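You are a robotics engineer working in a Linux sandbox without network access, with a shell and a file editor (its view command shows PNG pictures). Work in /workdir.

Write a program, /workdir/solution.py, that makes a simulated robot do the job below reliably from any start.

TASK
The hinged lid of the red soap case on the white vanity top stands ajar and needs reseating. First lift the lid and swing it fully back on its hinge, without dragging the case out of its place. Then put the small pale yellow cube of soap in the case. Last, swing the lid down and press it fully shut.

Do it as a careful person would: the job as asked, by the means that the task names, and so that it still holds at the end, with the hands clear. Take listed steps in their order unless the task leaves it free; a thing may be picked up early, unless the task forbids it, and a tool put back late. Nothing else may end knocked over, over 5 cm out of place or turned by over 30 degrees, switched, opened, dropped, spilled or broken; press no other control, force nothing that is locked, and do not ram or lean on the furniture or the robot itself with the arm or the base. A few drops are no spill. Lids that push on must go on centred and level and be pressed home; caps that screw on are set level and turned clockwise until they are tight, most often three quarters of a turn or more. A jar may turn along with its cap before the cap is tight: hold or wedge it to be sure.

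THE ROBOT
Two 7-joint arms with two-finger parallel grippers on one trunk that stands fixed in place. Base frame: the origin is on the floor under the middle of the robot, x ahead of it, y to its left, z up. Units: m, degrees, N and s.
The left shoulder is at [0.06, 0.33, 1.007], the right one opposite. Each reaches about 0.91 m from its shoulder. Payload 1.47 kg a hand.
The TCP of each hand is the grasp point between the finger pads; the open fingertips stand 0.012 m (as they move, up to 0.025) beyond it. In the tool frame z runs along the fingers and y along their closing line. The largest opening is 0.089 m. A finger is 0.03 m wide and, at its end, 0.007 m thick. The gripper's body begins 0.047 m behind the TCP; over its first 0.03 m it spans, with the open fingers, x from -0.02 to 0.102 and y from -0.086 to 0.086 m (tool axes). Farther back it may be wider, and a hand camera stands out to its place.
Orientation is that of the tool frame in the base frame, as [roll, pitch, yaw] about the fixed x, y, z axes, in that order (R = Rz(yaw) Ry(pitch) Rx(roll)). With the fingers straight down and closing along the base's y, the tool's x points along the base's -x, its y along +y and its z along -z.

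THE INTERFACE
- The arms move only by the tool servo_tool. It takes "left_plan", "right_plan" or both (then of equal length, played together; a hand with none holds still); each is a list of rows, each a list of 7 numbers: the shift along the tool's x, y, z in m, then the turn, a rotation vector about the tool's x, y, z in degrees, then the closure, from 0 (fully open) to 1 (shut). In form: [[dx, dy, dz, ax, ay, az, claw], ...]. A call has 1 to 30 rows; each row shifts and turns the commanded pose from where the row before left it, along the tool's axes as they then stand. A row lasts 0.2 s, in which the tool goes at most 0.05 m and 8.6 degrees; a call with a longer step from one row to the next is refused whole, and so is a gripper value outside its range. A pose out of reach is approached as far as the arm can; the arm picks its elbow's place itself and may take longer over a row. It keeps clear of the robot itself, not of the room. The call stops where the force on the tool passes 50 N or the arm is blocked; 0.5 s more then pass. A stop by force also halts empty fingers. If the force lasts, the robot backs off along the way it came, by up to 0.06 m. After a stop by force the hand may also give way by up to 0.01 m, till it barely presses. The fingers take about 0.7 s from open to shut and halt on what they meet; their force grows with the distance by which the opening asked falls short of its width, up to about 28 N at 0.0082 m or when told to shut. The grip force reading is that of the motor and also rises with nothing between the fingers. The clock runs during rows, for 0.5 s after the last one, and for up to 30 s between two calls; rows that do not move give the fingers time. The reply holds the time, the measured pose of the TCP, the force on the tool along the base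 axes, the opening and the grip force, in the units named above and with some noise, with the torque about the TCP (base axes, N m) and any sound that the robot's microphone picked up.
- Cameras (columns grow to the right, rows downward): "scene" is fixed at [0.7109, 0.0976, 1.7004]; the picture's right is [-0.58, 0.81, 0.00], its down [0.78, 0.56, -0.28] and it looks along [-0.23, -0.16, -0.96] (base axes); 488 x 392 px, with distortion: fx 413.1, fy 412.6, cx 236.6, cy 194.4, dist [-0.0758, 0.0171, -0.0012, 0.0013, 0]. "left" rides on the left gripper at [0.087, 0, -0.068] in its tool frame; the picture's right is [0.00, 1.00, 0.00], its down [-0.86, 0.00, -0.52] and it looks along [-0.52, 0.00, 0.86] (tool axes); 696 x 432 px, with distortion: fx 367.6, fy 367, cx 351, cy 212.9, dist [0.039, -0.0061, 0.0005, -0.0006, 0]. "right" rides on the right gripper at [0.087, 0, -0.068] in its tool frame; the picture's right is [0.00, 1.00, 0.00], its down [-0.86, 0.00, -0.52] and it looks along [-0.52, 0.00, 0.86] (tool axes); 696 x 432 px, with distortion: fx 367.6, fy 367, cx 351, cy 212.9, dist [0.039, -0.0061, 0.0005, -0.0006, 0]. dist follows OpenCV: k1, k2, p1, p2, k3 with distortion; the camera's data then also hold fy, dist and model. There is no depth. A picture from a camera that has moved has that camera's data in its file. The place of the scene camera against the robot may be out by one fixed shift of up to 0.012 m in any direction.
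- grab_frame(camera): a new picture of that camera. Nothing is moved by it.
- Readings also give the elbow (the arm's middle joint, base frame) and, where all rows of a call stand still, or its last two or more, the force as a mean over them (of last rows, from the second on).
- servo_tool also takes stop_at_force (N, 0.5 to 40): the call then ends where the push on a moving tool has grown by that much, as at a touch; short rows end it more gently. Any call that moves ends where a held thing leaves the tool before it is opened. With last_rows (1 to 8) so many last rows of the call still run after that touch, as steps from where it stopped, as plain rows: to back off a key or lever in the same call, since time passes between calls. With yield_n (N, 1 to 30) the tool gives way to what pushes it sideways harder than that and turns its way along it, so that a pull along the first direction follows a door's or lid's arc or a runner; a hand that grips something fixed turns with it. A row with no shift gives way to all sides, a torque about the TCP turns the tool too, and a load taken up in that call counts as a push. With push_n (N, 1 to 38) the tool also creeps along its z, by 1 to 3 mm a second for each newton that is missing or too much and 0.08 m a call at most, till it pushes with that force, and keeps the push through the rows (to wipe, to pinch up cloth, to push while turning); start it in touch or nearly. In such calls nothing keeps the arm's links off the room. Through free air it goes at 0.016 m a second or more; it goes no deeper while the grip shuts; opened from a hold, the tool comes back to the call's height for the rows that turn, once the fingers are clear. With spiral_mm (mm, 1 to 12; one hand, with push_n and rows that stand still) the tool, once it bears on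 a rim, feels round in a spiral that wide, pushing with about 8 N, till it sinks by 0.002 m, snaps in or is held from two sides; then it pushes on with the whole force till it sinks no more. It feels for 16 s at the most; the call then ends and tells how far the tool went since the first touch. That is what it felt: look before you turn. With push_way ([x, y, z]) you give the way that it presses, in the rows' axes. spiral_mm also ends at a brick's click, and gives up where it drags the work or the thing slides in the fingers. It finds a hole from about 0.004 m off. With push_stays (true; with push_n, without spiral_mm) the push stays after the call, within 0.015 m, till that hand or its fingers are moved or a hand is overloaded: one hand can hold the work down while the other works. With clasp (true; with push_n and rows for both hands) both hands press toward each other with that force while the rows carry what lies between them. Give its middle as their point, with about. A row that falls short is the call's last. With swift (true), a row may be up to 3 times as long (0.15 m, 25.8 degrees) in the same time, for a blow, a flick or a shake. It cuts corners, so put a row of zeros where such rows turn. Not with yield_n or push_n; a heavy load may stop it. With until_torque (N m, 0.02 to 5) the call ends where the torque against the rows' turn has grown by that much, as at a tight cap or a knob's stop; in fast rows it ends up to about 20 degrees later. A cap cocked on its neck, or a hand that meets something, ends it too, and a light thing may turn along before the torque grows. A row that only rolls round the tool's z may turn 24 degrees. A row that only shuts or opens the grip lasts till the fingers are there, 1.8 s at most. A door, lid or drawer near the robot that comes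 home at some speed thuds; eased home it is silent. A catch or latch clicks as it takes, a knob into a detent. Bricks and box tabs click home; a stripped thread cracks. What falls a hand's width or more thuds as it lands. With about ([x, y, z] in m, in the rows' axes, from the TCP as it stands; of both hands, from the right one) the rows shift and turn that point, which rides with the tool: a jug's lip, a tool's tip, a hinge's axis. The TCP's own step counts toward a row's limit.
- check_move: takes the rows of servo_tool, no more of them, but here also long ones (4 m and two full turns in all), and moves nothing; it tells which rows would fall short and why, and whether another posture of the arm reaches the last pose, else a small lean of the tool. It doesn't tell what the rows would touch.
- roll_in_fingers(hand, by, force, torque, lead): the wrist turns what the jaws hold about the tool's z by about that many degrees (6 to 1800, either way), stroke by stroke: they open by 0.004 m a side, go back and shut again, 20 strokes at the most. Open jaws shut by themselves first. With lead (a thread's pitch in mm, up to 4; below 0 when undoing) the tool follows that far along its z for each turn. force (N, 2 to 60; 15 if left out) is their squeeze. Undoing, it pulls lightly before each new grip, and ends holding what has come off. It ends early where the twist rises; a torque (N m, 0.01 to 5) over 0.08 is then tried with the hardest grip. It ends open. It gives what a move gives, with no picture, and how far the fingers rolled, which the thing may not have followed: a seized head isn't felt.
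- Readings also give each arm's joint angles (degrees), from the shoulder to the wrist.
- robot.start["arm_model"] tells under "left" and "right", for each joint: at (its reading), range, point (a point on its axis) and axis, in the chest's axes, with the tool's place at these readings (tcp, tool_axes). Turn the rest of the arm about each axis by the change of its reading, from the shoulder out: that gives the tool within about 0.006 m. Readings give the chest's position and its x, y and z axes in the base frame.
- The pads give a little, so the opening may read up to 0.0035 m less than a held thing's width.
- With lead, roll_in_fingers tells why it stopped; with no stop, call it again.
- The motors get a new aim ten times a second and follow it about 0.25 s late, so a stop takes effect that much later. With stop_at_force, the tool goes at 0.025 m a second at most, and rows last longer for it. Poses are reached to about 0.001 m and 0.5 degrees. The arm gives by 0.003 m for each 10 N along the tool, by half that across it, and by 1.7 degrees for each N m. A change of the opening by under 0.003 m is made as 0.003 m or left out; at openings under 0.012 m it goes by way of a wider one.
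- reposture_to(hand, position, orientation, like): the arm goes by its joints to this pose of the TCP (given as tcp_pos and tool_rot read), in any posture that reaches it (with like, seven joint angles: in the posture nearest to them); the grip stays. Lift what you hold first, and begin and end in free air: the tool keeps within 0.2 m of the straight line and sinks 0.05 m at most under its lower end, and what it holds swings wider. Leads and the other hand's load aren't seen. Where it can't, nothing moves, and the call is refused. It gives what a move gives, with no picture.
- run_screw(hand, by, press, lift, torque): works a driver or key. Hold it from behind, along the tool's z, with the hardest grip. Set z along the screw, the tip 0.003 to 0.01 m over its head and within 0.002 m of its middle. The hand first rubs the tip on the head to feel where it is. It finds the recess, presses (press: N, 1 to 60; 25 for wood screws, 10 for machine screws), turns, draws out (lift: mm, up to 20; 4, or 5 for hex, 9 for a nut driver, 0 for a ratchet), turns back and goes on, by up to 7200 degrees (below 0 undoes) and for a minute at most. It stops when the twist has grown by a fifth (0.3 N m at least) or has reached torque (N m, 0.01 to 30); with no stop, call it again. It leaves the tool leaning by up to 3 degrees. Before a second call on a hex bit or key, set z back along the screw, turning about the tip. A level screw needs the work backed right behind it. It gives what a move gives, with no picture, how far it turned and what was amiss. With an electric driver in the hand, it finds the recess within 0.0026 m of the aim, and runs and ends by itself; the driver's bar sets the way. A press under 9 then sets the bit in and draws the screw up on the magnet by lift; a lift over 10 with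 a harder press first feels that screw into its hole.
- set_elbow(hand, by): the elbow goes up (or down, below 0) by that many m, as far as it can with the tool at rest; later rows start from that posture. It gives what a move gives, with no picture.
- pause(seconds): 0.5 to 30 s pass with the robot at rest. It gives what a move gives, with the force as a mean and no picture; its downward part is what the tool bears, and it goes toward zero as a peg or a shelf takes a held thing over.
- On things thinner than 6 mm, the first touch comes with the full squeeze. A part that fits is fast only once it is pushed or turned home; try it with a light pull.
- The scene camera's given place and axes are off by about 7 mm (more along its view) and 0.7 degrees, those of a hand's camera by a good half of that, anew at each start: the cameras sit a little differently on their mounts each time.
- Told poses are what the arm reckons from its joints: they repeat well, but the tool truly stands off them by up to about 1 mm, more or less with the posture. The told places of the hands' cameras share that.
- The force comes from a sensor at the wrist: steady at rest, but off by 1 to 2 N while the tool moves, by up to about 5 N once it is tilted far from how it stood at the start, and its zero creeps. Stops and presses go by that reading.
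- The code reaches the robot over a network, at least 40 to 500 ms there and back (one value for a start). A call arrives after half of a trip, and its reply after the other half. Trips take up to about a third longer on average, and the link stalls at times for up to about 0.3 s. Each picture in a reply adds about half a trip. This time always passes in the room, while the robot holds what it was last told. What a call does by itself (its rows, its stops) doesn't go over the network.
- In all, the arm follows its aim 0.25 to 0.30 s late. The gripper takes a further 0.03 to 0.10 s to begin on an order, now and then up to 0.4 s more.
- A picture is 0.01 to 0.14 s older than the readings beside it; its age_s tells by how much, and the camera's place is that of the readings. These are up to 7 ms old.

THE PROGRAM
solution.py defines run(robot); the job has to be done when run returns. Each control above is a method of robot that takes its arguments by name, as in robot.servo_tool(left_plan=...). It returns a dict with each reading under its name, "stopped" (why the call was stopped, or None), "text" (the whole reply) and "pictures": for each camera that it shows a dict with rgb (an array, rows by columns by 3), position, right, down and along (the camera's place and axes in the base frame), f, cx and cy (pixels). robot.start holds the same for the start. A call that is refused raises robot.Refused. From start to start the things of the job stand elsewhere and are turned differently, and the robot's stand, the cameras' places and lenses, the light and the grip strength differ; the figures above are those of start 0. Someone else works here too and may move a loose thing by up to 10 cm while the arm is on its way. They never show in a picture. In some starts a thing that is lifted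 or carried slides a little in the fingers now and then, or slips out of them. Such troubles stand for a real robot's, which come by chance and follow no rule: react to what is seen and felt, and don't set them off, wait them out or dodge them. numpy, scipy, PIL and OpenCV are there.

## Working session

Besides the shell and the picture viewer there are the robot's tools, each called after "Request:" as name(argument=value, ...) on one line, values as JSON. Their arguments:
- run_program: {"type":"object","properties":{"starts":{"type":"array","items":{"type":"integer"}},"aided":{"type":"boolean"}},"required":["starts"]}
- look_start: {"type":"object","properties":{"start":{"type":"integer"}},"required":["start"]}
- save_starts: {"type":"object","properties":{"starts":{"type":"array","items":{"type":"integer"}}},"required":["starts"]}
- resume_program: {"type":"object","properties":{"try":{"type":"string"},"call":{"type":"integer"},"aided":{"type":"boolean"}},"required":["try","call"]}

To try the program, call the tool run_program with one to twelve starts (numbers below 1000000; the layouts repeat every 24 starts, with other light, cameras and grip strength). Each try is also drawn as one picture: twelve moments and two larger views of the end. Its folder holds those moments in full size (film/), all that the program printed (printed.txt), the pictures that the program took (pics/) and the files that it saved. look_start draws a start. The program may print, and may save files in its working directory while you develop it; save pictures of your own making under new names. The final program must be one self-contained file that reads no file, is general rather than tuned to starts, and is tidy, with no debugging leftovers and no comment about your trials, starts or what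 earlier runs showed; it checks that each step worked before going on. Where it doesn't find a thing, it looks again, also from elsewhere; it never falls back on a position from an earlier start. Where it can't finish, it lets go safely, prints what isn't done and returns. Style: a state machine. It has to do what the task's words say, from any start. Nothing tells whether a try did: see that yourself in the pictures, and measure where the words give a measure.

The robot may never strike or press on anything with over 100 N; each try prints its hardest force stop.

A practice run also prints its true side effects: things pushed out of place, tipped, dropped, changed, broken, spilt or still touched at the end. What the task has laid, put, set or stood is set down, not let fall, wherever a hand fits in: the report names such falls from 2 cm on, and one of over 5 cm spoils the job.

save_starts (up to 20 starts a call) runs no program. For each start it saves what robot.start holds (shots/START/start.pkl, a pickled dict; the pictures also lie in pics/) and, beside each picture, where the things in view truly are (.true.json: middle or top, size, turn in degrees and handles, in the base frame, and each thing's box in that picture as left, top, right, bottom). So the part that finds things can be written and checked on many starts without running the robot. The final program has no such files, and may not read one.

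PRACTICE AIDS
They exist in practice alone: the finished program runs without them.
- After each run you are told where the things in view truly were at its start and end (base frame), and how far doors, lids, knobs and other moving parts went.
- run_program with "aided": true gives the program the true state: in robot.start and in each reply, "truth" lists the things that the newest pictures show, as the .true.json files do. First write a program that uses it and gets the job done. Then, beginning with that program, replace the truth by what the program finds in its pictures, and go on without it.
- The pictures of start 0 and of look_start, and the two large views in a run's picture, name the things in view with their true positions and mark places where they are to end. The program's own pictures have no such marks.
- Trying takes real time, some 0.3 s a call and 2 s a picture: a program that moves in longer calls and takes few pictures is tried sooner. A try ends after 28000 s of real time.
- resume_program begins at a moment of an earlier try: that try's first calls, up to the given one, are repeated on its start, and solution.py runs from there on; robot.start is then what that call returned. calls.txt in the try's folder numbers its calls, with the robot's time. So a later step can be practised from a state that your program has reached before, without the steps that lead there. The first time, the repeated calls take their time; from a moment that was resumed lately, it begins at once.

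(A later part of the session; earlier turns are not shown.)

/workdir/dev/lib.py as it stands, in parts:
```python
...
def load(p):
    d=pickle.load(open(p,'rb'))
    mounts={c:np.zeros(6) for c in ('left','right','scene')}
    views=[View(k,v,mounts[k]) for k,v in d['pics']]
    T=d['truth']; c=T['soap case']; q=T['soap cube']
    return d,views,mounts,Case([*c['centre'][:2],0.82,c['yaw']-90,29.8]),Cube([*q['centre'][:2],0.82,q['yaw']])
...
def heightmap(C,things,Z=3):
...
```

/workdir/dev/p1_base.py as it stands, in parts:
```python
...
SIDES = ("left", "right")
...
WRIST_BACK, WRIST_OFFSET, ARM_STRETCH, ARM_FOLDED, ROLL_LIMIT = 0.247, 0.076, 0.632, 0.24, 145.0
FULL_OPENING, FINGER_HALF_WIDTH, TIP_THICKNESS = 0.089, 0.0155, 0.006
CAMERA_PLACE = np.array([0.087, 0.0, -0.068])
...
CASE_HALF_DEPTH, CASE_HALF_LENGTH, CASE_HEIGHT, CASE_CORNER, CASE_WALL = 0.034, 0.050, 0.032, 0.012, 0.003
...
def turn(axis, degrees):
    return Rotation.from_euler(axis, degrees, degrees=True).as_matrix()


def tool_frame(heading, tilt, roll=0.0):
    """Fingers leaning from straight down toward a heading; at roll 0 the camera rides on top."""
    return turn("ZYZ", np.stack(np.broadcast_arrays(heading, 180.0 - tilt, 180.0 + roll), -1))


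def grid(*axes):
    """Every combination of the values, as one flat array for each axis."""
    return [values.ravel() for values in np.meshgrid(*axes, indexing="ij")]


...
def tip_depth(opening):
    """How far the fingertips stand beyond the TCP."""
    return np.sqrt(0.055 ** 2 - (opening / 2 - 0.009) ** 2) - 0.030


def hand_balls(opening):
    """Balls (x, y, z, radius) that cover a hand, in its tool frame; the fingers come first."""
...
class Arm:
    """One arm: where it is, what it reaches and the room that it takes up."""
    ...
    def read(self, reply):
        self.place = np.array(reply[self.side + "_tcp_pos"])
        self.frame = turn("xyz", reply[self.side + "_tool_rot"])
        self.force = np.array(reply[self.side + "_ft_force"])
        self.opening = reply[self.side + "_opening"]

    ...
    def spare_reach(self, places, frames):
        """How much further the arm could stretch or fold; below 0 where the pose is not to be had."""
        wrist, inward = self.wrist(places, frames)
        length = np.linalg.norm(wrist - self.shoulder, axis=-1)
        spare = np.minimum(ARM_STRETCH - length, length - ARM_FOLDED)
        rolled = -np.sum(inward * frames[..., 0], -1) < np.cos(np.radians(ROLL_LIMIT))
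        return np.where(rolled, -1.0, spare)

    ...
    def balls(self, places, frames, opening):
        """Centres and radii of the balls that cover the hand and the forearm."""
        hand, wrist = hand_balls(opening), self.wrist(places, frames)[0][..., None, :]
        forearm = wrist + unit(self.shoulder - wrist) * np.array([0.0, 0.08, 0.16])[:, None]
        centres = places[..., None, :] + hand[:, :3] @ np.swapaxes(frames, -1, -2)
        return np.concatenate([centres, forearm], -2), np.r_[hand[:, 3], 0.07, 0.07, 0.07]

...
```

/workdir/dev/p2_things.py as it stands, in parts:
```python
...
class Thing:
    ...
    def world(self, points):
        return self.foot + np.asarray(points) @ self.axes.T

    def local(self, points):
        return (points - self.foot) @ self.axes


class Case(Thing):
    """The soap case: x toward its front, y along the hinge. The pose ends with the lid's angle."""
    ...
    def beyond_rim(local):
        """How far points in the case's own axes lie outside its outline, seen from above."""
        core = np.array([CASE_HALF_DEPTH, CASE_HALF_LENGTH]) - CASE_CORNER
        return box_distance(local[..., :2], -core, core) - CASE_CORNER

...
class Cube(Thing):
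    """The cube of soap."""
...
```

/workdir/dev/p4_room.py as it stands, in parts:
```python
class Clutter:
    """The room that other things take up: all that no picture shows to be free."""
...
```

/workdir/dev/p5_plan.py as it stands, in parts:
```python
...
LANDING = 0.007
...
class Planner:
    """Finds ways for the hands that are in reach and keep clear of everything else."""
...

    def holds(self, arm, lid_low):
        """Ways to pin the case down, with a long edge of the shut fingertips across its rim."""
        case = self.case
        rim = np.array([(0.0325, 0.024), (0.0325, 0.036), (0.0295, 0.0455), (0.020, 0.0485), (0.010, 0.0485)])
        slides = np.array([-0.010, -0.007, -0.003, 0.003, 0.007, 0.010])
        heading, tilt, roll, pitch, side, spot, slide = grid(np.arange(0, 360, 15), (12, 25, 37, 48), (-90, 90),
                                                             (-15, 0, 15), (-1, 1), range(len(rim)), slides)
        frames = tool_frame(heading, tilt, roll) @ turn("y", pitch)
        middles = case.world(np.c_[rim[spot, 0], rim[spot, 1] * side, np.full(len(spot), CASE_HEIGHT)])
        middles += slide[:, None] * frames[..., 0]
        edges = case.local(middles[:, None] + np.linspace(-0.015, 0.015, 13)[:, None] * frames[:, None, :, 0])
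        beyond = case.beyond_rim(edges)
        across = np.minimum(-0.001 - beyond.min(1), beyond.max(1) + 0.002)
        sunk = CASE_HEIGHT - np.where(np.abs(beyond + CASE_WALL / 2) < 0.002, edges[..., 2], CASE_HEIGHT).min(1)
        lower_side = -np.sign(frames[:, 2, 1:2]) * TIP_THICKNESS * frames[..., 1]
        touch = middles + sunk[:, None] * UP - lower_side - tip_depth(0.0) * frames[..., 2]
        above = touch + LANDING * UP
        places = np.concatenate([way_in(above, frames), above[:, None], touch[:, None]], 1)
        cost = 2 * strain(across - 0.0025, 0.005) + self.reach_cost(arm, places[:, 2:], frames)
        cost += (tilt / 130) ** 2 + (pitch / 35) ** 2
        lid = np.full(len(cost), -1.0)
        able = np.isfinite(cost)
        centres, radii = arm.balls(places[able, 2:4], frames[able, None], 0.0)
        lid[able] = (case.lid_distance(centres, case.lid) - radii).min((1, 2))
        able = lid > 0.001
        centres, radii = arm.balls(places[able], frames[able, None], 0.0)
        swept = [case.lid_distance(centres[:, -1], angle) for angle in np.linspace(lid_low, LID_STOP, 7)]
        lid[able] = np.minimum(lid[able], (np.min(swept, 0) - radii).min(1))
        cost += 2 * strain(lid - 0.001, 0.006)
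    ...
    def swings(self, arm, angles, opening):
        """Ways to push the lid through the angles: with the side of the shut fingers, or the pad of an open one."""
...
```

```bash
cd /workdir && cat dev/lib.py dev/mkworlds.py dev/t_plan.py dev/e4.py dev/t_cube.py
```

```text
import glob,pickle,time,os
_parts=sorted(glob.glob('/workdir/dev/p[0-9]_*.py'))
exec(compile(''.join(open(p).read() for p in _parts),'sol','exec'))
def surveys():
    out={}
    for p in sorted(glob.glob('/workdir/runs/01[01]_start*/survey.pkl')):
        out[int(p.split('start')[1].split('/')[0])]=p
    return dict(sorted(out.items()))
def load(p):
    d=pickle.load(open(p,'rb'))
    mounts={c:np.zeros(6) for c in ('left','right','scene')}
    views=[View(k,v,mounts[k]) for k,v in d['pics']]
    T=d['truth']; c=T['soap case']; q=T['soap cube']
    return d,views,mounts,Case([*c['centre'][:2],0.82,c['yaw']-90,29.8]),Cube([*q['centre'][:2],0.82,q['yaw']])
def world(s,cubeviews=True):
    d,views,mounts,tc,tq=load(surveys()[s])
    O=outlines_of(showing(Patch.all_in(views[3:],Case),Case,tc.middle))
    r=fit(tc,O,[.05,.05,.05,60,40],True,12)
    for c,ch in r.mount_changes.items(): mounts[c]+=ch
    case=r.thing; cube=Cube([*tq.foot[:2],case.foot[2],tq.heading])
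    C=Clutter(case.foot[2])
    for v in views[4:]: C.add(v,[case,cube])
    C.settle([case,cube])
    return d,views,case,cube,C
def heightmap(C,things,Z=3):
    h=(C.taken*np.arange(1,C.taken.shape[2]+1)).max(2)*C.CELL
    im=cv2.applyColorMap(np.clip(h/0.2*255,0,255).astype(np.uint8),cv2.COLORMAP_TURBO); im[h==0]=255
    im=cv2.resize(im,None,fx=Z,fy=Z,interpolation=cv2.INTER_NEAREST)
    for t in things:
        for p in t.parts():
            cv2.polylines(im,[cv2.convexHull((((p-C.origin)/C.CELL+.5)[:,1::-1]*Z).astype(np.int32))],True,(0,0,255),1)
    return im
from lib import *
W={}
for s in surveys():
    d,views,case,cube,C=world(s)
    W[s]=dict(start=d['start'],case=case.pose,cube=cube.pose,room=C.room.astype(np.float32),taken=C.taken)
pickle.dump(W,open('/tmp/worlds.pkl','wb'))
from lib import *
import sys
W=pickle.load(open('/tmp/worlds.pkl','rb'))
def desc(a,case):
    z=a.frame[:,2]; l=case.axes.T@z
    return '%s%s %.2f t%2.0f h%4.0f'%(a.arm.side[0],'*' if a.opening else '',a.cost,np.degrees(np.arccos(min(1,-z[2]))),np.degrees(np.arctan2(l[1],l[0])))
for s,w in W.items():
    if set(sys.argv[1:])-{'O'} and str(s) not in sys.argv[1:]: continue
    arms=[Arm(x,w['start']) for x in SIDES]; case=Case(w['case']); cube=Cube(w['cube'])
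    C=Clutter(case.foot[2]); C.room=w['room']; t0=time.time()
    o=Planner(arms,case,cube,C).hold_and_swing(np.linspace(30,130,11)); t1=time.time()
    if 'O' in sys.argv: print(s,[(round(float(x[0]),2),desc(x[1],case),desc(x[2],case),round(x[3]*1e3)) for x in o[:1]],'%.1f'%(t1-t0)); continue
    op=Case([*case.pose[:4],130])
    p=Planner(arms,op,cube,C).pick_and_put(); t2=time.time()
    c=Planner(arms,op,None,C).hold_and_swing(np.linspace(130,35,11))
    r=Planner(arms,Case([*case.pose[:4],35]),None,C).presses()
    f=lambda x:'NONE' if not x else '%.2f (%s|%s)'%(x[0][0],desc(x[0][1],case),desc(x[0][2],case))+(' g%2.0f'%(x[0][3]*1e3) if len(x[0])>3 else '')
    print('%2d'%s,'O',f(o),'P',f(p),'C',f(c),'R',desc(r[0],case) if r else 'NONE','%.1f %.1f'%(t1-t0,t2-t1))
import pickle
def run(robot):
    arms={s:Arm(s,robot.start) for s in SIDES}
    T={t['name']:t for t in robot.start['truth']}
    c=np.array(T['soap case']['centre'])+[0,0,0.01]
    pics=[(k,v) for k,v in robot.start['pictures'].items()]
    J=[]
    def go(goals,h=1.0):
        rows={s:arms[s].rows(arms[s].route(arms[s].aim,g,h),0.045) for s,g in goals.items()}
        for s,rs in rows.items():
            for i in range(0,len(rs),30):
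                r=robot.servo_tool(**{s+'_plan':[a for a,b in rs[i:i+30]]})
                arms[s].read(r); arms[s].aim=rs[i:i+30][-1][1]
                extra=[x for x in r['text'].split('\n') if not x.startswith(('left_','right_','chest','t:')) and 'joints allow' not in x]
            a=arms[s]
            J.append(r[s+'_joint angles'])
            if extra or np.linalg.norm(a.place-a.aim[0])>0.004: print(s,len(rs),np.round((a.place-a.aim[0])*1000,1),r[s+'_joint angles'],round(float(a.spare_reach(*a.aim)),3),extra)
            if np.linalg.norm(a.place-a.aim[0])>0.003: a.resync()
    def grab(k):
        g=robot.grab_frame(camera=k); pics.append((k,g['pictures'][k])); T.update({t['name']:t for t in g['truth']})
    for s in SIDES:
        p,R=arms[s].rest()
        r=robot.reposture_to(hand=s,position=p.tolist(),orientation=Rotation.from_matrix(R).as_euler('xyz',degrees=True).tolist(),like=[0,-45,0,135,0,45,0])
        arms[s].read(r); arms[s].resync(); print(r['t'],r[s+'_joint angles'],np.round((arms[s].place-p)*1000))
    for k in ('scene','left','right'): grab(k)
    for s in SIDES:
        for tilt,roll in ((10,-75),(25,0),(10,75)):
            go({s:arms[s].viewpoint(c,tilt,roll,0.82+0.24)}); grab(s)
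        q=np.array(T['soap cube']['centre'])
        if (s=='left')==(q[1]>0):
            for tilt,roll in ((15,60),(15,-60)):
                go({s:arms[s].viewpoint(q,tilt,roll,0.82+0.14)}); grab(s)
        go({s:arms[s].rest()})
    key='%.3f_%.3f'%tuple(robot.start['left_tcp_pos'][:2])
    pickle.dump(dict(pics=pics,truth=T,truth0=robot.start['truth'],start={k:v for k,v in robot.start.items() if k!='pictures'}),open('survey.pkl','wb'))
    print(np.round(np.min(J,0)),np.round(np.max(J,0)))
from lib import *
import sys
ims=[]
for s,p in surveys().items():
    d,views,mounts,tc,tq=load(p)
    O=outlines_of(showing(Patch.all_in(views[3:],Case),Case,tc.middle))
    r=fit(tc,O,[.05,.05,.05,60,40],True,12)
    for c,ch in r.mount_changes.items(): mounts[c]+=ch
    top=r.thing.foot[2]
    P=Patch.all_in(views[3:],Cube)
    cands=[]
    for a in P:
        if a.sight[2]>-0.2: continue
        pt=a.origin+a.sight*(top+0.012-a.origin[2])/a.sight[2]
        S=showing(P,Cube,pt)
        if len(S)>=2 and not any(np.linalg.norm(pt-c[1])<0.02 for c in cands): cands.append((S,pt))
    out=[]
    for S,pt in cands:
        O=outlines_of(S)
        if not O: continue
        f=max((fit(Cube([*pt[:2],top,h]),O,[.02,.02,.001,45],rounds=8) for h in (0,30,60)),key=lambda f:f.explained)
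        out.append((len(O),round(float(f.explained),2),np.round((f.thing.foot-tq.foot)*1000,1).tolist(),round(float(wrap(f.thing.heading-tq.heading,90)),1)))
    vis=sum(v.sample(v.rgb.min(2)>50,tq.middle) for v in views[3:])
    print(s,len(P),vis,sorted(out,reverse=True)[:4])
```

```bash
cd /workdir && ls /tmp/worlds.pkl; ls runs view shots/19 shots/19/pics; cat dev/e3.py dev/explib.py; cat runs/*_start19/calls.txt | head -40
```

```text
/tmp/worlds.pkl
runs:
003_start1
004_start1
005_start1
006_start1
007_start1
008_start1
009_start5
009_start6
010_start0
010_start1
010_start10
010_start11
010_start2
010_start3
010_start4
010_start5
010_start6
010_start7
010_start8
010_start9
011_start11
011_start12
011_start13
011_start14
011_start19
011_start20
011_start21
011_start22
011_start23

shots/19:
pics
start.pkl

shots/19/pics:
000_left.json
000_left.png
000_left.true.json
000_right.json
000_right.png
000_right.true.json
000_scene.json
000_scene.png
000_scene.true.json

view:
a.png
b.png
s5.png
s6.png
scenes0.png
scenes1.png
def run(robot):
    x=X(robot); T=x.T(); h='left'
    c=np.array(T['soap case']['centre']); yaw=T['soap case']['yaw']
    f=np.array([np.sin(np.radians(yaw)),-np.cos(np.radians(yaw)),0]); a=np.cross(UP,f)
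    H=c-0.034*f; H[2]=0.853
    Rh=orient(yaw+90,35,90)
    E=H+0.056*f+0.052*a-0.001*UP
    low=min([Rh@[0,s*0.007,0.0245] for s in(-1,1)],key=lambda v:v[2])
    ph=E-low
    travel(x,'right',ph+[0,0,0.11]+0.03*f,Rh,1)
    x.go('right',[(ph+0.006*UP+0.02*f,Rh),(ph+0.006*UP,Rh)],1,0.02)
    x.r=robot.servo_tool(right_plan=[[0,0,0,0,0,0,1]]*8,push_n=6,push_way=[float(v) for v in Rh.T@-UP],push_stays=True); x.show('right',ph)
    th=15; s=0.012; Rr=0.068
    R=orient(yaw-90,th,0)
    def tcp(phi):
        q=np.radians(phi); rad=np.cos(q)*f+np.sin(q)*UP; m=np.cos(q)*UP-np.sin(q)*f
        E=H-0.028*a+0.010*m+(Rr*rad+s*R[:,2] if phi>90+th else (Rr-s)*rad)
        return E-R@[0.015 if phi>th else -0.015,0,0.0245]
    p0=tcp(133)-0.006*f
    travel(x,h,p0+[0,0,0.1],R,1)
    x.go(h,[(p0,R)],1,0.02)
    for e in range(130,39,-10):
        x.go(h,[(tcp(b),R) for b in np.arange(e+7.5,e-0.1,-2.5) if b<=133],1); print('    ',e,x.r['right_ft_force'])
    x.go('right',[(ph+0.004*UP,Rh),(ph+0.006*UP+0.03*f,Rh),(ph+0.1*UP+0.1*f,Rh)],1,0.02)
    for e in range(30,19,-10):
        x.go(h,[(tcp(b),R) for b in np.arange(e+7.5,e-0.1,-2.5) if b<=133],1); print('    ',e)
    p,_=pose(x.r,h)
    R=orient(yaw-90,th,0)
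    low=R@[-0.015,0,0.0245]
    top=H+0.052*f+0.010*UP
    x.go(h,[(p+0.02*UP,R),(top-low+0.04*UP,R)],1)
    for d in [20,15,10,8,6,5,4,3,2,1,0,-1,-2,-3,-4]:
        x.go(h,[(top-low+d*0.001*UP,R)],1,0.002); print('    d',d)
    x.go(h,[(top-low+0.06*UP,R)],1,0.02)
    x.r=robot.pause(seconds=2);x.show(h,p)
    robot.grab_frame(camera=h)
    travel(x,h,np.array([0.45,0.3,1.05]),orient(0,0,0),1)
    for yw,tl in [(90,20),(180,0),(0,10)]:
        R1=orient(yw,tl,0); al=R1@[-0.52,0,0.856]
        p1=c+[0,0,0.01]-al*0.18-R1@[0.087,0,-0.068]; p1[2]=max(p1[2],0.94)
        travel(x,'right',p1,R1,0); robot.grab_frame(camera='right')
    R1=orient(90,90+31,0)
    travel(x,'right',np.array([0.45,-0.1,1.1]),orient(90,60,0),0)
    travel(x,'right',np.array([0.45,-0.05,1.12]),R1,0)
    for az,cl in[(0,1),(0,0),(-90,0),(-90,0.7),(-90,1),(90,1)]:
        travel(x,'left',np.array([0.45,0.2,1.03]),orient(az,0,0),cl); x.r=robot.pause(seconds=0.5); robot.grab_frame(camera='right'); print(az,cl,x.r['left_tcp_pos'],x.r['left_tool_rot'],x.r['left_opening'],x.r['left_joint angles'])
import numpy as np
from scipy.spatial.transform import Rotation as Rot
UP=np.array([0,0,1.])
def pose(r,h):
    return np.array(r[h+'_tcp_pos']), Rot.from_euler('xyz',r[h+'_tool_rot'],degrees=True).as_matrix()
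def rows_to(p,R,p1,R1,claw,step=0.045,ang=8.0):
    rv=Rot.from_matrix(R.T@R1).as_rotvec()
    n=int(max(1,np.ceil(np.linalg.norm(p1-p)/step),np.ceil(np.degrees(np.linalg.norm(rv))/ang)))
    rows=[]
    for i in range(n):
        Ri=R@Rot.from_rotvec(rv*i/n).as_matrix()
        rows.append([*(Ri.T@(p1-p)/n),*np.degrees(rv/n),claw])
    return [[float(x) for x in r] for r in rows]
def down(yaw,tilt=0):
    return Rot.from_euler('z',yaw,degrees=True).as_matrix()@np.diag([-1.,1,-1])@Rot.from_euler('y',tilt,degrees=True).as_matrix()
class X:
    def __init__(s,robot): s.robot=robot; s.r=robot.start
    def T(s): return {t['name']:t for t in s.r['truth']}
    def go(s,h,poses,claw,step=0.045,**kw):
        p,R=pose(s.r,h); rows=[]
        for p1,R1 in poses:
            rows+=rows_to(p,R,p1,R1,claw,step); p,R=p1,R1
        for i in range(0,len(rows),30):
            s.r=s.robot.servo_tool(**{h+'_plan':rows[i:i+30]},**kw)
            if s.r['stopped']: break
        s.show(h,p)
    def show(s,h,p):
        T=s.T(); c=T.get('soap case',{}); l=T.get('soap case lid',{})
        extra=[x for x in s.r['text'].split('\n') if not x.startswith(('left_','right_','chest','t:')) and 'joints allow' not in x]
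        print('err',np.round((pose(s.r,h)[0]-p)*1000,1),'F',s.r[h+'_ft_force'],'op',s.r[h+'_opening'],'case',c.get('centre'),c.get('yaw'),c.get('tilt'),'lid',l.get('now'),s.r['stopped'],extra)
def orient(az,tilt,roll):
    return Rot.from_euler('ZYZ',[az,180-tilt,180+roll],degrees=True).as_matrix()
def turn_via(R0,R1,h,n=8):
    """Orientation path that turns the camera round the far side."""
    def split(R):
        u=R[:,2]; ax=np.cross([0,0,-1],u); s=np.linalg.norm(ax)
        sw=ax/s*np.arctan2(s,-u[2]) if s>1e-9 else np.zeros(3)
        x=Rot.from_rotvec(-sw).apply(R[:,0]); a=np.degrees(np.arctan2(x[1],x[0]))
        lo=-135 if h=='right' else -225
        return sw,(a-lo)%360+lo
    (s0,a0),(s1,a1)=split(R0),split(R1)
    return [Rot.from_rotvec(s0+(s1-s0)*t).as_matrix()@orient(a0+(a1-a0)*t,0,0) for t in np.linspace(0,1,n+1)[1:]]
def travel(x,h,p1,R1,claw):
    p,R=pose(x.r,h); Rs=turn_via(R,R1,h)
    x.go(h,[(p+(p1-p)*(i+1)/len(Rs),Ri) for i,Ri in enumerate(Rs)],claw)
    print('   q',x.r[h+'_joint angles'])
1 4.4 s reposture_to
2 7.4 s reposture_to
3 7.7 s grab_frame
4 8.0 s grab_frame
5 8.2 s grab_frame
6 13.6 s servo_tool
7 13.8 s grab_frame
8 17.6 s servo_tool
9 17.8 s grab_frame
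10 21.6 s servo_tool
11 21.8 s grab_frame
12 26.0 s servo_tool
13 30.9 s servo_tool
14 31.1 s grab_frame
15 34.7 s servo_tool
16 35.0 s grab_frame
17 38.6 s servo_tool
18 38.8 s grab_frame
19 42.4 s servo_tool
20 42.8 s grab_frame
21 47.8 s servo_tool
22 48.0 s grab_frame
23 52.5 s servo_tool
```

View /workdir/shots/19/pics/000_scene.png

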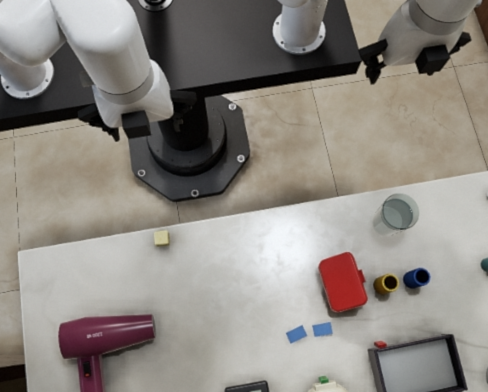

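```bash
cd /workdir && cat shots/19/pics/000_scene.true.json | head -c 2500; cd dev; python t_plan.py O 19 5 6 14
```

```text
{"time_s": 0.0, "things": [{"name": "soap case lid", "centre": [0.672, 0.266, 0.875], "handles": [[0.668, 0.3, 0.891]], "moves": "turns", "axis": [1.0, 0.09, 0.0], "pivot": [0.674, 0.239, 0.853], "now": 29.8, "shut_open": [0.0, 130.0], "box": [319, 252, 367, 312]}, {"name": "soap cube", "centre": [0.526, -0.053, 0.832], "size": [0.027, 0.027, 0.024], "yaw": 86.0, "tilt": 0, "foot_top_z": [0.82, 0.844], "box": [154, 230, 169, 247]}, {"name": "soap case", "centre": [0.671, 0.273, 0.836], "size": [0.1, 0.068, 0.032], "yaw": -175.0, "tilt": 0, "foot_top_z": [0.82, 0.852], "box": [318, 257, 368, 312]}, {"name": "drinking glass", "centre": [0.569, 0.39, 0.868], "size": [0.068, 0.066, 0.095], "yaw": -90.0, "tilt": 0, "foot_top_z": [0.82, 0.915], "box": [372, 193, 418, 237]}, {"name": "tissue wad", "centre": [0.557, 0.623, 0.834], "size": [0.04, 0.036, 0.032], "yaw": -89.0, "tilt": 29, "foot_top_z": [0.808, 0.86], "box": [486, 189, 491, 198]}, {"name": "hair roller", "centre": [0.689, 0.41, 0.851], "size": [0.034, 0.032, 0.062], "yaw": -90.0, "tilt": 0, "foot_top_z": [0.82, 0.882], "box": [403, 268, 431, 289]}, {"name": "hair roller", "centre": [0.689, 0.35, 0.851], "size": [0.034, 0.032, 0.062], "yaw": -90.0, "tilt": 0, "foot_top_z": [0.82, 0.882], "box": [373, 274, 399, 294]}, {"name": "electric toothbrush", "centre": [0.689, 0.57, 0.93], "size": [0.03, 0.03, 0.22], "yaw": -90.0, "tilt": 0, "foot_top_z": [0.82, 1.04], "box": [480, 256, 491, 272]}, {"name": "hair dryer", "centre": [0.749, -0.17, 0.852], "size": [0.165, 0.18, 0.066], "yaw": -90.0, "tilt": 3, "foot_top_z": [0.814, 0.889], "handles": [[0.789, -0.213, 0.849]], "box": [58, 313, 157, 399]}, {"name":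 "hair dryer switch", "centre": [0.744, -0.212, 0.872], "handles": [[0.745, -0.212, 0.876]], "moves": "turns", "axis": [0.0, -1.0, 0.06], "pivot": [0.744, -0.212, 0.87], "now": -9.0, "shut_open": [-9.0, 9.0], "box": [82, 361, 92, 377]}]}5 [(4.92, 'r 2.17 t50 h -67', 'l* 2.04 t25 h-142', 19)] 1.3
6 [(2.74, 'r 1.74 t50 h -77', 'l* 0.42 t10 h 180', 21)] 3.0
14 [(2.41, 'l 1.21 t29 h-153', 'r* 0.25 t46 h-100', 16)] 2.9
19 [] 1.3
```

```bash
cd /workdir/dev && cat > t_dbg.py <<'EOF'
from lib import *
import sys
W=pickle.load(open('/tmp/worlds.pkl','rb'))
def desc(a,case):
    z=a.frame[:,2]; l=z
    return '%s%s %.2f t%2.0f h%4.0f'%(a.arm.side[0],'*' if a.opening else '',a.cost,np.degrees(np.arccos(min(1,-z[2]))),np.degrees(np.arctan2(l[1],l[0])))
for s in map(int,sys.argv[1:]):
    w=W[s]
    arms=[Arm(x,w['start']) for x in SIDES]; case=Case(w['case']); cube=Cube(w['cube'])
    C=Clutter(case.foot[2]); C.room=w['room']; C.taken=w['taken']
    cv2.imwrite('/workdir/view/hm%d.png'%s,heightmap(C,[case,cube],5))
    P=Planner(arms,case,cube,C)
    print(s,np.round(case.pose,3))
    for a in arms:
        H=P.holds(a,28); print(' hold',len(H),[desc(h,case) for h in H[:6]])
        for o in (0,FULL_OPENING):
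            S=P.swings(a,np.linspace(30,130,11),o); print(' swing',len(S),[desc(h,case) for h in S[:6]])
EOF
python t_dbg.py 19 5 6 14
```

```text
19 [   0.671    0.272    0.82  -264.688   29.843]
 hold 7 ['l 1.94 t50 h  25', 'l 2.24 t29 h  28', 'l 2.28 t40 h  21', 'l 2.34 t50 h  10', 'l 2.61 t50 h  40', 'l 3.28 t29 h  13']
 swing 9 ['l 0.94 t10 h  95', 'l 0.94 t10 h  95', 'l 1.38 t18 h  38', 'l 1.47 t18 h  38', 'l 1.52 t 0 h -85', 'l 1.52 t 0 h -85']
 swing 29 ['l* 0.22 t 0 h -85', 'l* 0.47 t15 h   5', 'l* 0.72 t31 h -11', 'l* 0.84 t 0 h -85', 'l* 0.87 t15 h   5', 'l* 0.88 t30 h   5']
 hold 4 ['r 2.11 t50 h  25', 'r 2.24 t50 h  25', 'r 2.61 t50 h  40', 'r 2.61 t50 h  40']
 swing 0 []
 swing 2 ['r* 2.24 t46 h  15', 'r* 2.24 t46 h  15']
5 [ 7.25000e-01  2.53000e-01  8.23000e-01 -2.53034e+02  2.98060e+01]
 hold 35 ['l 0.69 t50 h  10', 'l 0.92 t40 h   6', 'l 1.31 t40 h  21', 'l 1.32 t29 h  13', 'l 1.57 t29 h  28', 'l 1.58 t29 h  13']
 swing 37 ['l 0.24 t15 h  17', 'l 0.39 t45 h  17', 'l 0.41 t30 h  17', 'l 0.46 t46 h   7', 'l 0.65 t 0 h -73', 'l 0.94 t48 h  -2']
 swing 50 ['l* 0.13 t31 h   0', 'l* 0.16 t18 h -16', 'l* 0.21 t31 h   0', 'l* 0.21 t48 h  -2', 'l* 0.21 t48 h  -2', 'l* 0.22 t18 h -16']
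 hold 6 ['r 2.12 t50 h  25', 'r 2.12 t50 h  25', 'r 2.17 t50 h  40', 'r 2.17 t50 h  40', 'r 3.33 t40 h  36', 'r 3.33 t40 h  36']
 swing 0 []
 swing 1 ['r* 2.13 t46 h  27']
6 [ 5.57000e-01  2.33000e-01  8.22000e-01 -2.42981e+02  2.99640e+01]
 hold 86 ['l 0.28 t19 h -22', 'l 0.28 t19 h -22', 'l 0.42 t29 h  -2', 'l 0.42 t29 h  -2', 'l 0.50 t29 h -17', 'l 0.50 t29 h -17']
 swing 50 ['l 0.02 t18 h  -6', 'l 0.02 t18 h  -6', 'l 0.02 t25 h -25', 'l 0.02 t25 h -25', 'l 0.24 t15 h  27', 'l 0.24 t15 h  27']
 swing 50 ['l* 0.00 t20 h -63', 'l* 0.00 t20 h -63', 'l* 0.00 t10 h -63', 'l* 0.00 t10 h -63', 'l* 0.02 t25 h-101', 'l* 0.02 t18 h-120']
 hold 65 ['r 0.39 t50 h  -5', 'r 0.42 t29 h  -2', 'r 0.42 t29 h  -2', 'r 0.44 t40 h   6', 'r 0.44 t40 h   6', 'r 0.47 t40 h  -9']
 swing 50 ['r 0.07 t31 h  10', 'r 0.07 t31 h  10', 'r 0.10 t36 h  -4', 'r 0.10 t36 h  -4', 'r 0.17 t52 h   0', 'r 0.17 t48 h   8']
 swing 39 ['r* 0.11 t36 h  -4', 'r* 0.11 t41 h -14', 'r* 0.13 t31 h  10', 'r* 0.17 t63 h -10', 'r* 0.17 t57 h  -6', 'r* 0.17 t57 h  -6']
14 [ 7.0500e-01 -4.0000e-02  8.2200e-01  7.5965e+01  2.9862e+01]
 hold 154 ['l 0.35 t19 h -67', 'l 0.35 t19 h -67', 'l 0.37 t29 h -47', 'l 0.37 t29 h -47', 'l 0.37 t29 h -47', 'l 0.37 t29 h -47']
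 swing 50 ['l 0.02 t33 h -76', 'l 0.02 t33 h -76', 'l 0.02 t25 h -66', 'l 0.02 t25 h -66', 'l 0.02 t18 h -47', 'l 0.02 t18 h -47']
 swing 41 ['l* 0.05 t33 h -76', 'l* 0.07 t56 h -67', 'l* 0.07 t48 h -62', 'l* 0.07 t56 h -67', 'l* 0.07 t48 h -62', 'l* 0.08 t41 h -55']
 hold 53 ['r 0.40 t40 h -39', 'r 0.44 t50 h -35', 'r 0.58 t48 h -45', 'r 0.60 t29 h -32', 'r 0.60 t29 h -32', 'r 0.63 t40 h -24']
 swing 50 ['r 0.07 t31 h -31', 'r 0.07 t31 h -31', 'r 0.17 t48 h -33', 'r 0.17 t52 h -41', 'r 0.17 t48 h -33', 'r 0.17 t52 h -41']
 swing 44 ['r* 0.11 t36 h -45', 'r* 0.11 t36 h -45', 'r* 0.17 t57 h -47', 'r* 0.17 t52 h -41', 'r* 0.17 t52 h -41', 'r* 0.18 t52 h -41']
```

View /workdir/view/hm19.png

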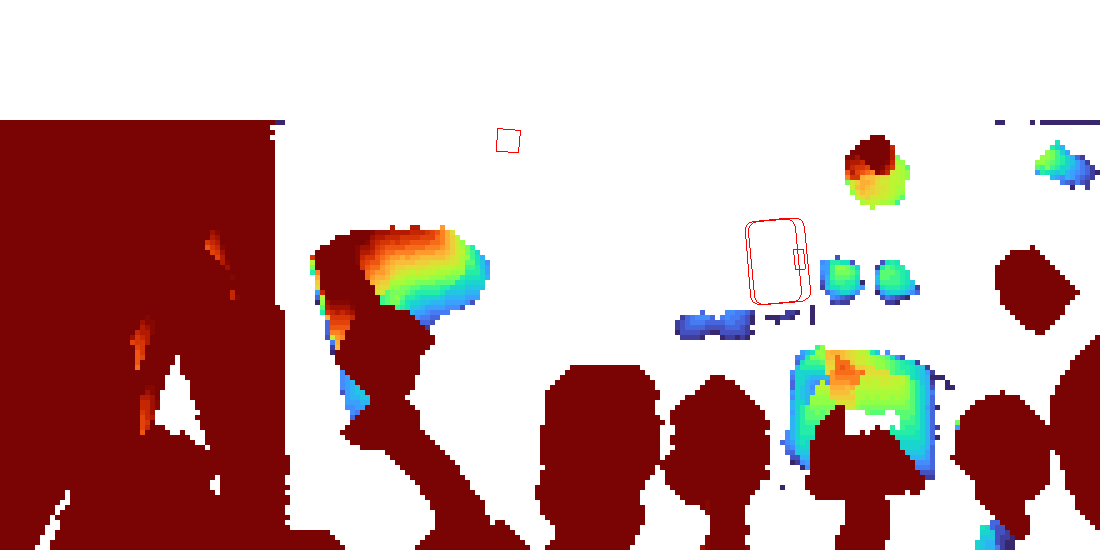

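```bash
cd /workdir/dev && cat > t_dbg2.py <<'EOF'
from lib import *
import sys
W=pickle.load(open('/tmp/worlds.pkl','rb'))
def desc(a,case):
    z=a.frame[:,2]; l=z; x=a.frame[:,0]
    return '%s%s %.2f t%2.0f h%4.0f cam%4.0f'%(a.arm.side[0],'*' if a.opening else '',a.cost,np.degrees(np.arccos(min(1,-z[2]))),np.degrees(np.arctan2(l[1],l[0])),np.degrees(np.arctan2(x[1],x[0])))
for s in map(int,sys.argv[1:]):
    w=W[s]
    arms=[Arm(x,w['start']) for x in SIDES]; case=Case(w['case']); cube=Cube(w['cube'])
    C=Clutter(case.foot[2]); C.room=w['room']
    P=Planner(arms,case,cube,C)
    out=[]
    for a,b in (arms,arms[::-1]):
        H=P.holds(a,28); S=P.swings(b,np.linspace(30,130,11),0)+P.swings(b,np.linspace(30,130,11),FULL_OPENING)
        for h in H:
            c,r=a.balls(h.places[-1],h.frame,0.)
            for sw in S:
                c2,r2=b.balls(sw.places,sw.frame,sw.opening)
                D=np.linalg.norm(c[:,None,None]-c2[None],axis=-1)-r[:,None,None]-r2
                i=np.unravel_index(D.argmin(),D.shape)
                out.append((round(D.min()*1e3),desc(h,case),round(float(a.spare_reach(h.places[-1],h.frame)),3),desc(sw,case),[int(k) for k in i]))
    print(s)
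    for o in sorted(out,reverse=True)[:8]: print('  ',o)
print(len(hand_balls(0))); print(np.round(hand_balls(0)[48:],3))
EOF
python t_dbg2.py 19 5
```

```text
19
   (-5, 'r 2.61 t50 h  40 cam 139', 0.039, 'l* 1.03 t10 h -85 cam   5', [63, 3, 70])
   (-10, 'r 2.61 t50 h  40 cam 139', 0.039, 'l* 1.09 t15 h-175 cam   5', [73, 14, 76])
   (-13, 'r 2.61 t50 h  40 cam 139', 0.039, 'l 1.52 t 0 h -85 cam -85', [60, 4, 57])
   (-13, 'r 2.61 t50 h  40 cam 139', 0.039, 'l 1.52 t 0 h -85 cam  95', [60, 4, 51])
   (-13, 'r 2.61 t50 h  40 cam -41', 0.039, 'l 1.52 t 0 h -85 cam -85', [58, 4, 57])
   (-13, 'r 2.61 t50 h  40 cam -41', 0.039, 'l 1.52 t 0 h -85 cam  95', [58, 4, 51])
   (-16, 'r 2.61 t50 h  40 cam 139', 0.039, 'l 0.94 t10 h  95 cam -85', [60, 4, 57])
   (-16, 'r 2.61 t50 h  40 cam 139', 0.039, 'l 0.94 t10 h  95 cam  95', [60, 4, 51])
5
   (12, 'r 2.17 t50 h  40 cam 139', 0.027, 'l* 2.04 t25 h -35 cam  22', [73, 14, 76])
   (12, 'r 2.17 t50 h  40 cam -41', 0.027, 'l* 2.04 t25 h -35 cam  22', [73, 14, 76])
   (5, 'r 2.17 t50 h  40 cam 139', 0.027, 'l 1.62 t15 h  17 cam 107', [73, 14, 76])
   (5, 'r 2.17 t50 h  40 cam 139', 0.027, 'l 1.62 t15 h  17 cam -73', [73, 14, 76])
   (5, 'r 2.17 t50 h  40 cam -41', 0.027, 'l 1.62 t15 h  17 cam 107', [73, 14, 76])
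   (5, 'r 2.17 t50 h  40 cam -41', 0.027, 'l 1.62 t15 h  17 cam -73', [73, 14, 76])
   (-2, 'r 2.17 t50 h  40 cam 139', 0.027, 'l* 0.40 t10 h -73 cam  17', [63, 3, 70])
   (-2, 'r 2.17 t50 h  40 cam -41', 0.027, 'l* 0.40 t10 h -73 cam  17', [61, 3, 70])
74
[[ 0.    -0.012 -0.028  0.013]
 [ 0.    -0.026 -0.04   0.013]
 [ 0.    -0.04  -0.047  0.013]
 [-0.016 -0.045 -0.056  0.01 ]
 [ 0.016 -0.045 -0.056  0.01 ]
 [ 0.     0.012 -0.028  0.013]
 [ 0.     0.026 -0.04   0.013]
 [ 0.     0.04  -0.047  0.013]
 [-0.016  0.045 -0.056  0.01 ]
 [ 0.016  0.045 -0.056  0.01 ]
 [ 0.    -0.028 -0.072  0.029]
 [ 0.     0.    -0.072  0.029]
 [ 0.     0.028 -0.072  0.029]
 [ 0.    -0.024 -0.1    0.034]
 [ 0.     0.    -0.1    0.034]
 [ 0.     0.024 -0.1    0.034]
 [ 0.    -0.016 -0.13   0.039]
 [ 0.     0.    -0.13   0.039]
 [ 0.     0.016 -0.13   0.039]
 [ 0.094  0.    -0.084  0.022]
 [ 0.07   0.    -0.103  0.01 ]
 [ 0.053  0.    -0.115  0.01 ]
 [-0.043  0.    -0.102  0.027]
 [ 0.     0.    -0.168  0.05 ]
 [ 0.     0.    -0.21   0.048]
 [ 0.     0.    -0.25   0.048]]
```

```bash
cd /workdir/dev && python - <<'EOF'
s=open('p5_plan.py').read()
a=s.index('    def holds(self'); b=s.index('        above = touch + LANDING')
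s=s[:a]+'''    def holds(self, arm, lid_low):
        """Ways to pin the case down, with the underside of the shut fingertips across its rim."""
        case = self.case
        rim = np.array([(0.0325, 0.024), (0.0325, 0.036), (0.0295, 0.0455), (0.020, 0.0485), (0.010, 0.0485)])
        slides = np.array([-0.010, -0.007, -0.003, 0.003, 0.007, 0.010])
        heading, tilt, roll, pitch = grid(np.arange(0, 360, 15), (12, 25, 37, 48, 57, 65), (-90, 90), (-15, 0, 15))
        frames = tool_frame(heading, tilt, roll) @ turn("y", pitch)
        choice, side, spot, slide = grid(np.flatnonzero(arm.spare_reach(case.middle, frames) > -0.07),
                                         (-1, 1), range(len(rim)), slides)
        frames, tilt, pitch = frames[choice], tilt[choice], pitch[choice]
        width, length = grid(np.linspace(-0.015, 0.015, 13), np.linspace(0, 1, 5))
        length = np.outer(np.where(tilt > 50, 0.014, 0.0), length)
        under = -np.sign(frames[:, 2, 1:2]) * (TIP_THICKNESS + TIP_TAPER * length)
        soles = np.stack(np.broadcast_arrays(width, under, tip_depth(0.0) - length), -1) @ np.swapaxes(frames, 1, 2)
        touch = case.world(np.c_[rim[spot, 0], rim[spot, 1] * side, np.full(len(spot), CASE_HEIGHT)])
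        touch += slide[:, None] * frames[..., 0] - soles.mean(1)
        soles = case.local(touch[:, None] + soles)
        beyond = case.beyond_rim(soles)
        across = np.minimum(-0.001 - beyond.min(1), beyond.max(1) + 0.002)
        touch[:, 2] += CASE_HEIGHT - np.where(np.abs(beyond + CASE_WALL / 2) < 0.002, soles[..., 2], CASE_HEIGHT).min(1)
'''+s[b:]
open('p5_plan.py','w').write(s)
s=open('p1_base.py').read()
s=s.replace('FULL_OPENING, FINGER_HALF_WIDTH, TIP_THICKNESS = 0.089, 0.0155, 0.006','FULL_OPENING, FINGER_HALF_WIDTH, TIP_THICKNESS, TIP_TAPER = 0.089, 0.0155, 0.006, 0.3')
open('p1_base.py','w').write(s)
EOF
python t_dbg2.py 19 5 | grep -v '^ \[\|^\[\[' ; python t_plan.py O
```

```text
19
   (34, 'r 2.58 t66 h  44 cam 136', 0.048, 'l* 2.19 t15 h   5 cam   5', [73, 14, 76])
   (22, 'r 2.58 t66 h  44 cam 136', 0.048, 'l* 1.89 t10 h  95 cam   5', [1, 4, 0])
   (22, 'r 2.58 t66 h  44 cam 136', 0.048, 'l* 0.84 t 0 h -85 cam   5', [1, 4, 0])
   (21, 'r 1.44 t66 h  29 cam 121', 0.041, 'l* 1.89 t10 h  95 cam   5', [1, 4, 0])
   (21, 'r 1.44 t66 h  29 cam 121', 0.041, 'l* 0.84 t 0 h -85 cam   5', [1, 4, 0])
   (21, 'r 1.44 t66 h  29 cam -59', 0.041, 'l* 1.89 t10 h  95 cam   5', [8, 4, 0])
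   (21, 'r 1.44 t66 h  29 cam -59', 0.041, 'l* 0.84 t 0 h -85 cam   5', [8, 4, 0])
   (20, 'r 2.00 t65 h  30 cam 120', 0.042, 'l* 0.84 t 0 h -85 cam   5', [1, 4, 0])
5
   (44, 'r 2.23 t66 h  44 cam 136', 0.035, 'l* 2.04 t25 h -35 cam  22', [56, 3, 70])
   (44, 'r 2.23 t66 h  44 cam -44', 0.035, 'l* 2.04 t25 h -35 cam  22', [52, 3, 70])
   (44, 'r 1.87 t66 h  31 cam 119', 0.032, 'l* 2.04 t25 h -35 cam  22', [55, 3, 70])
   (44, 'r 1.87 t66 h  31 cam -61', 0.032, 'l* 2.04 t25 h -35 cam  22', [50, 3, 70])
   (41, 'r 2.46 t65 h  45 cam 135', 0.035, 'l* 2.04 t25 h -35 cam  22', [56, 3, 70])
   (41, 'r 2.46 t65 h  45 cam -45', 0.035, 'l* 2.04 t25 h -35 cam  22', [52, 3, 70])
   (41, 'r 2.23 t66 h  44 cam 136', 0.035, 'l* 1.49 t18 h -16 cam  20', [56, 3, 70])
   (41, 'r 2.23 t66 h  44 cam 136', 0.035, 'l 1.62 t15 h  17 cam 107', [55, 4, 51])
74
0 [(1.14, 'l 1.05 t65 h  92', 'r 0.08 t42 h 157', 37)] 6.4
1 [(0.27, 'l 0.27 t65 h 116', 'r* 0.00 t30 h 180', 43)] 8.1
2 [(0.28, 'r 0.26 t65 h-107', 'l 0.00 t10 h 180', 38)] 5.7
3 [(0.73, 'r 0.57 t40 h 104', 'l* 0.16 t18 h-123', 42)] 2.2
4 [(1.26, 'l 0.55 t50 h-158', 'r* 0.20 t48 h-109', 22)] 5.6
5 [(1.92, 'r 1.10 t66 h -78', 'l* 0.22 t18 h-123', 21)] 2.0
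6 [(1.45, 'r 0.71 t66 h -88', 'l* 0.30 t18 h-123', 24)] 4.6
7 [(0.24, 'r 0.24 t57 h 120', 'l* 0.00 t20 h 180', 41)] 7.6
8 [(0.3, 'r 0.26 t65 h-130', 'l* 0.04 t18 h-123', 39)] 8.1
9 [(1.02, 'r 0.65 t66 h -90', 'l 0.00 t40 h 180', 25)] 6.2
10 [(0.48, 'r 0.28 t65 h 104', 'l* 0.13 t18 h 123', 33)] 2.9
11 [(0.58, 'r 0.58 t66 h -95', 'l* 0.00 t20 h 180', 43)] 4.4
12 [(0.51, 'r 0.49 t66 h 109', 'l 0.00 t10 h 180', 36)] 8.0
13 [(0.86, 'r 0.62 t40 h 102', 'l* 0.22 t 0 h 180', 37)] 2.4
14 [(1.95, 'r 1.07 t66 h -77', 'l 0.07 t41 h-131', 18)] 4.5
19 [(2.44, 'r 1.44 t66 h -67', 'l* 0.84 t 0 h 180', 30)] 1.9
20 [(0.29, 'r 0.26 t65 h 128', 'l* 0.02 t18 h 123', 39)] 8.0
21 [(0.51, 'r 0.27 t65 h-120', 'l 0.05 t40 h 180', 29)] 6.7
22 [(1.29, 'r 0.46 t19 h 136', 'l* 0.47 t30 h -90', 25)] 2.4
23 [(0.87, 'r 0.49 t40 h 109', 'l* 0.16 t18 h-123', 28)] 2.6
```

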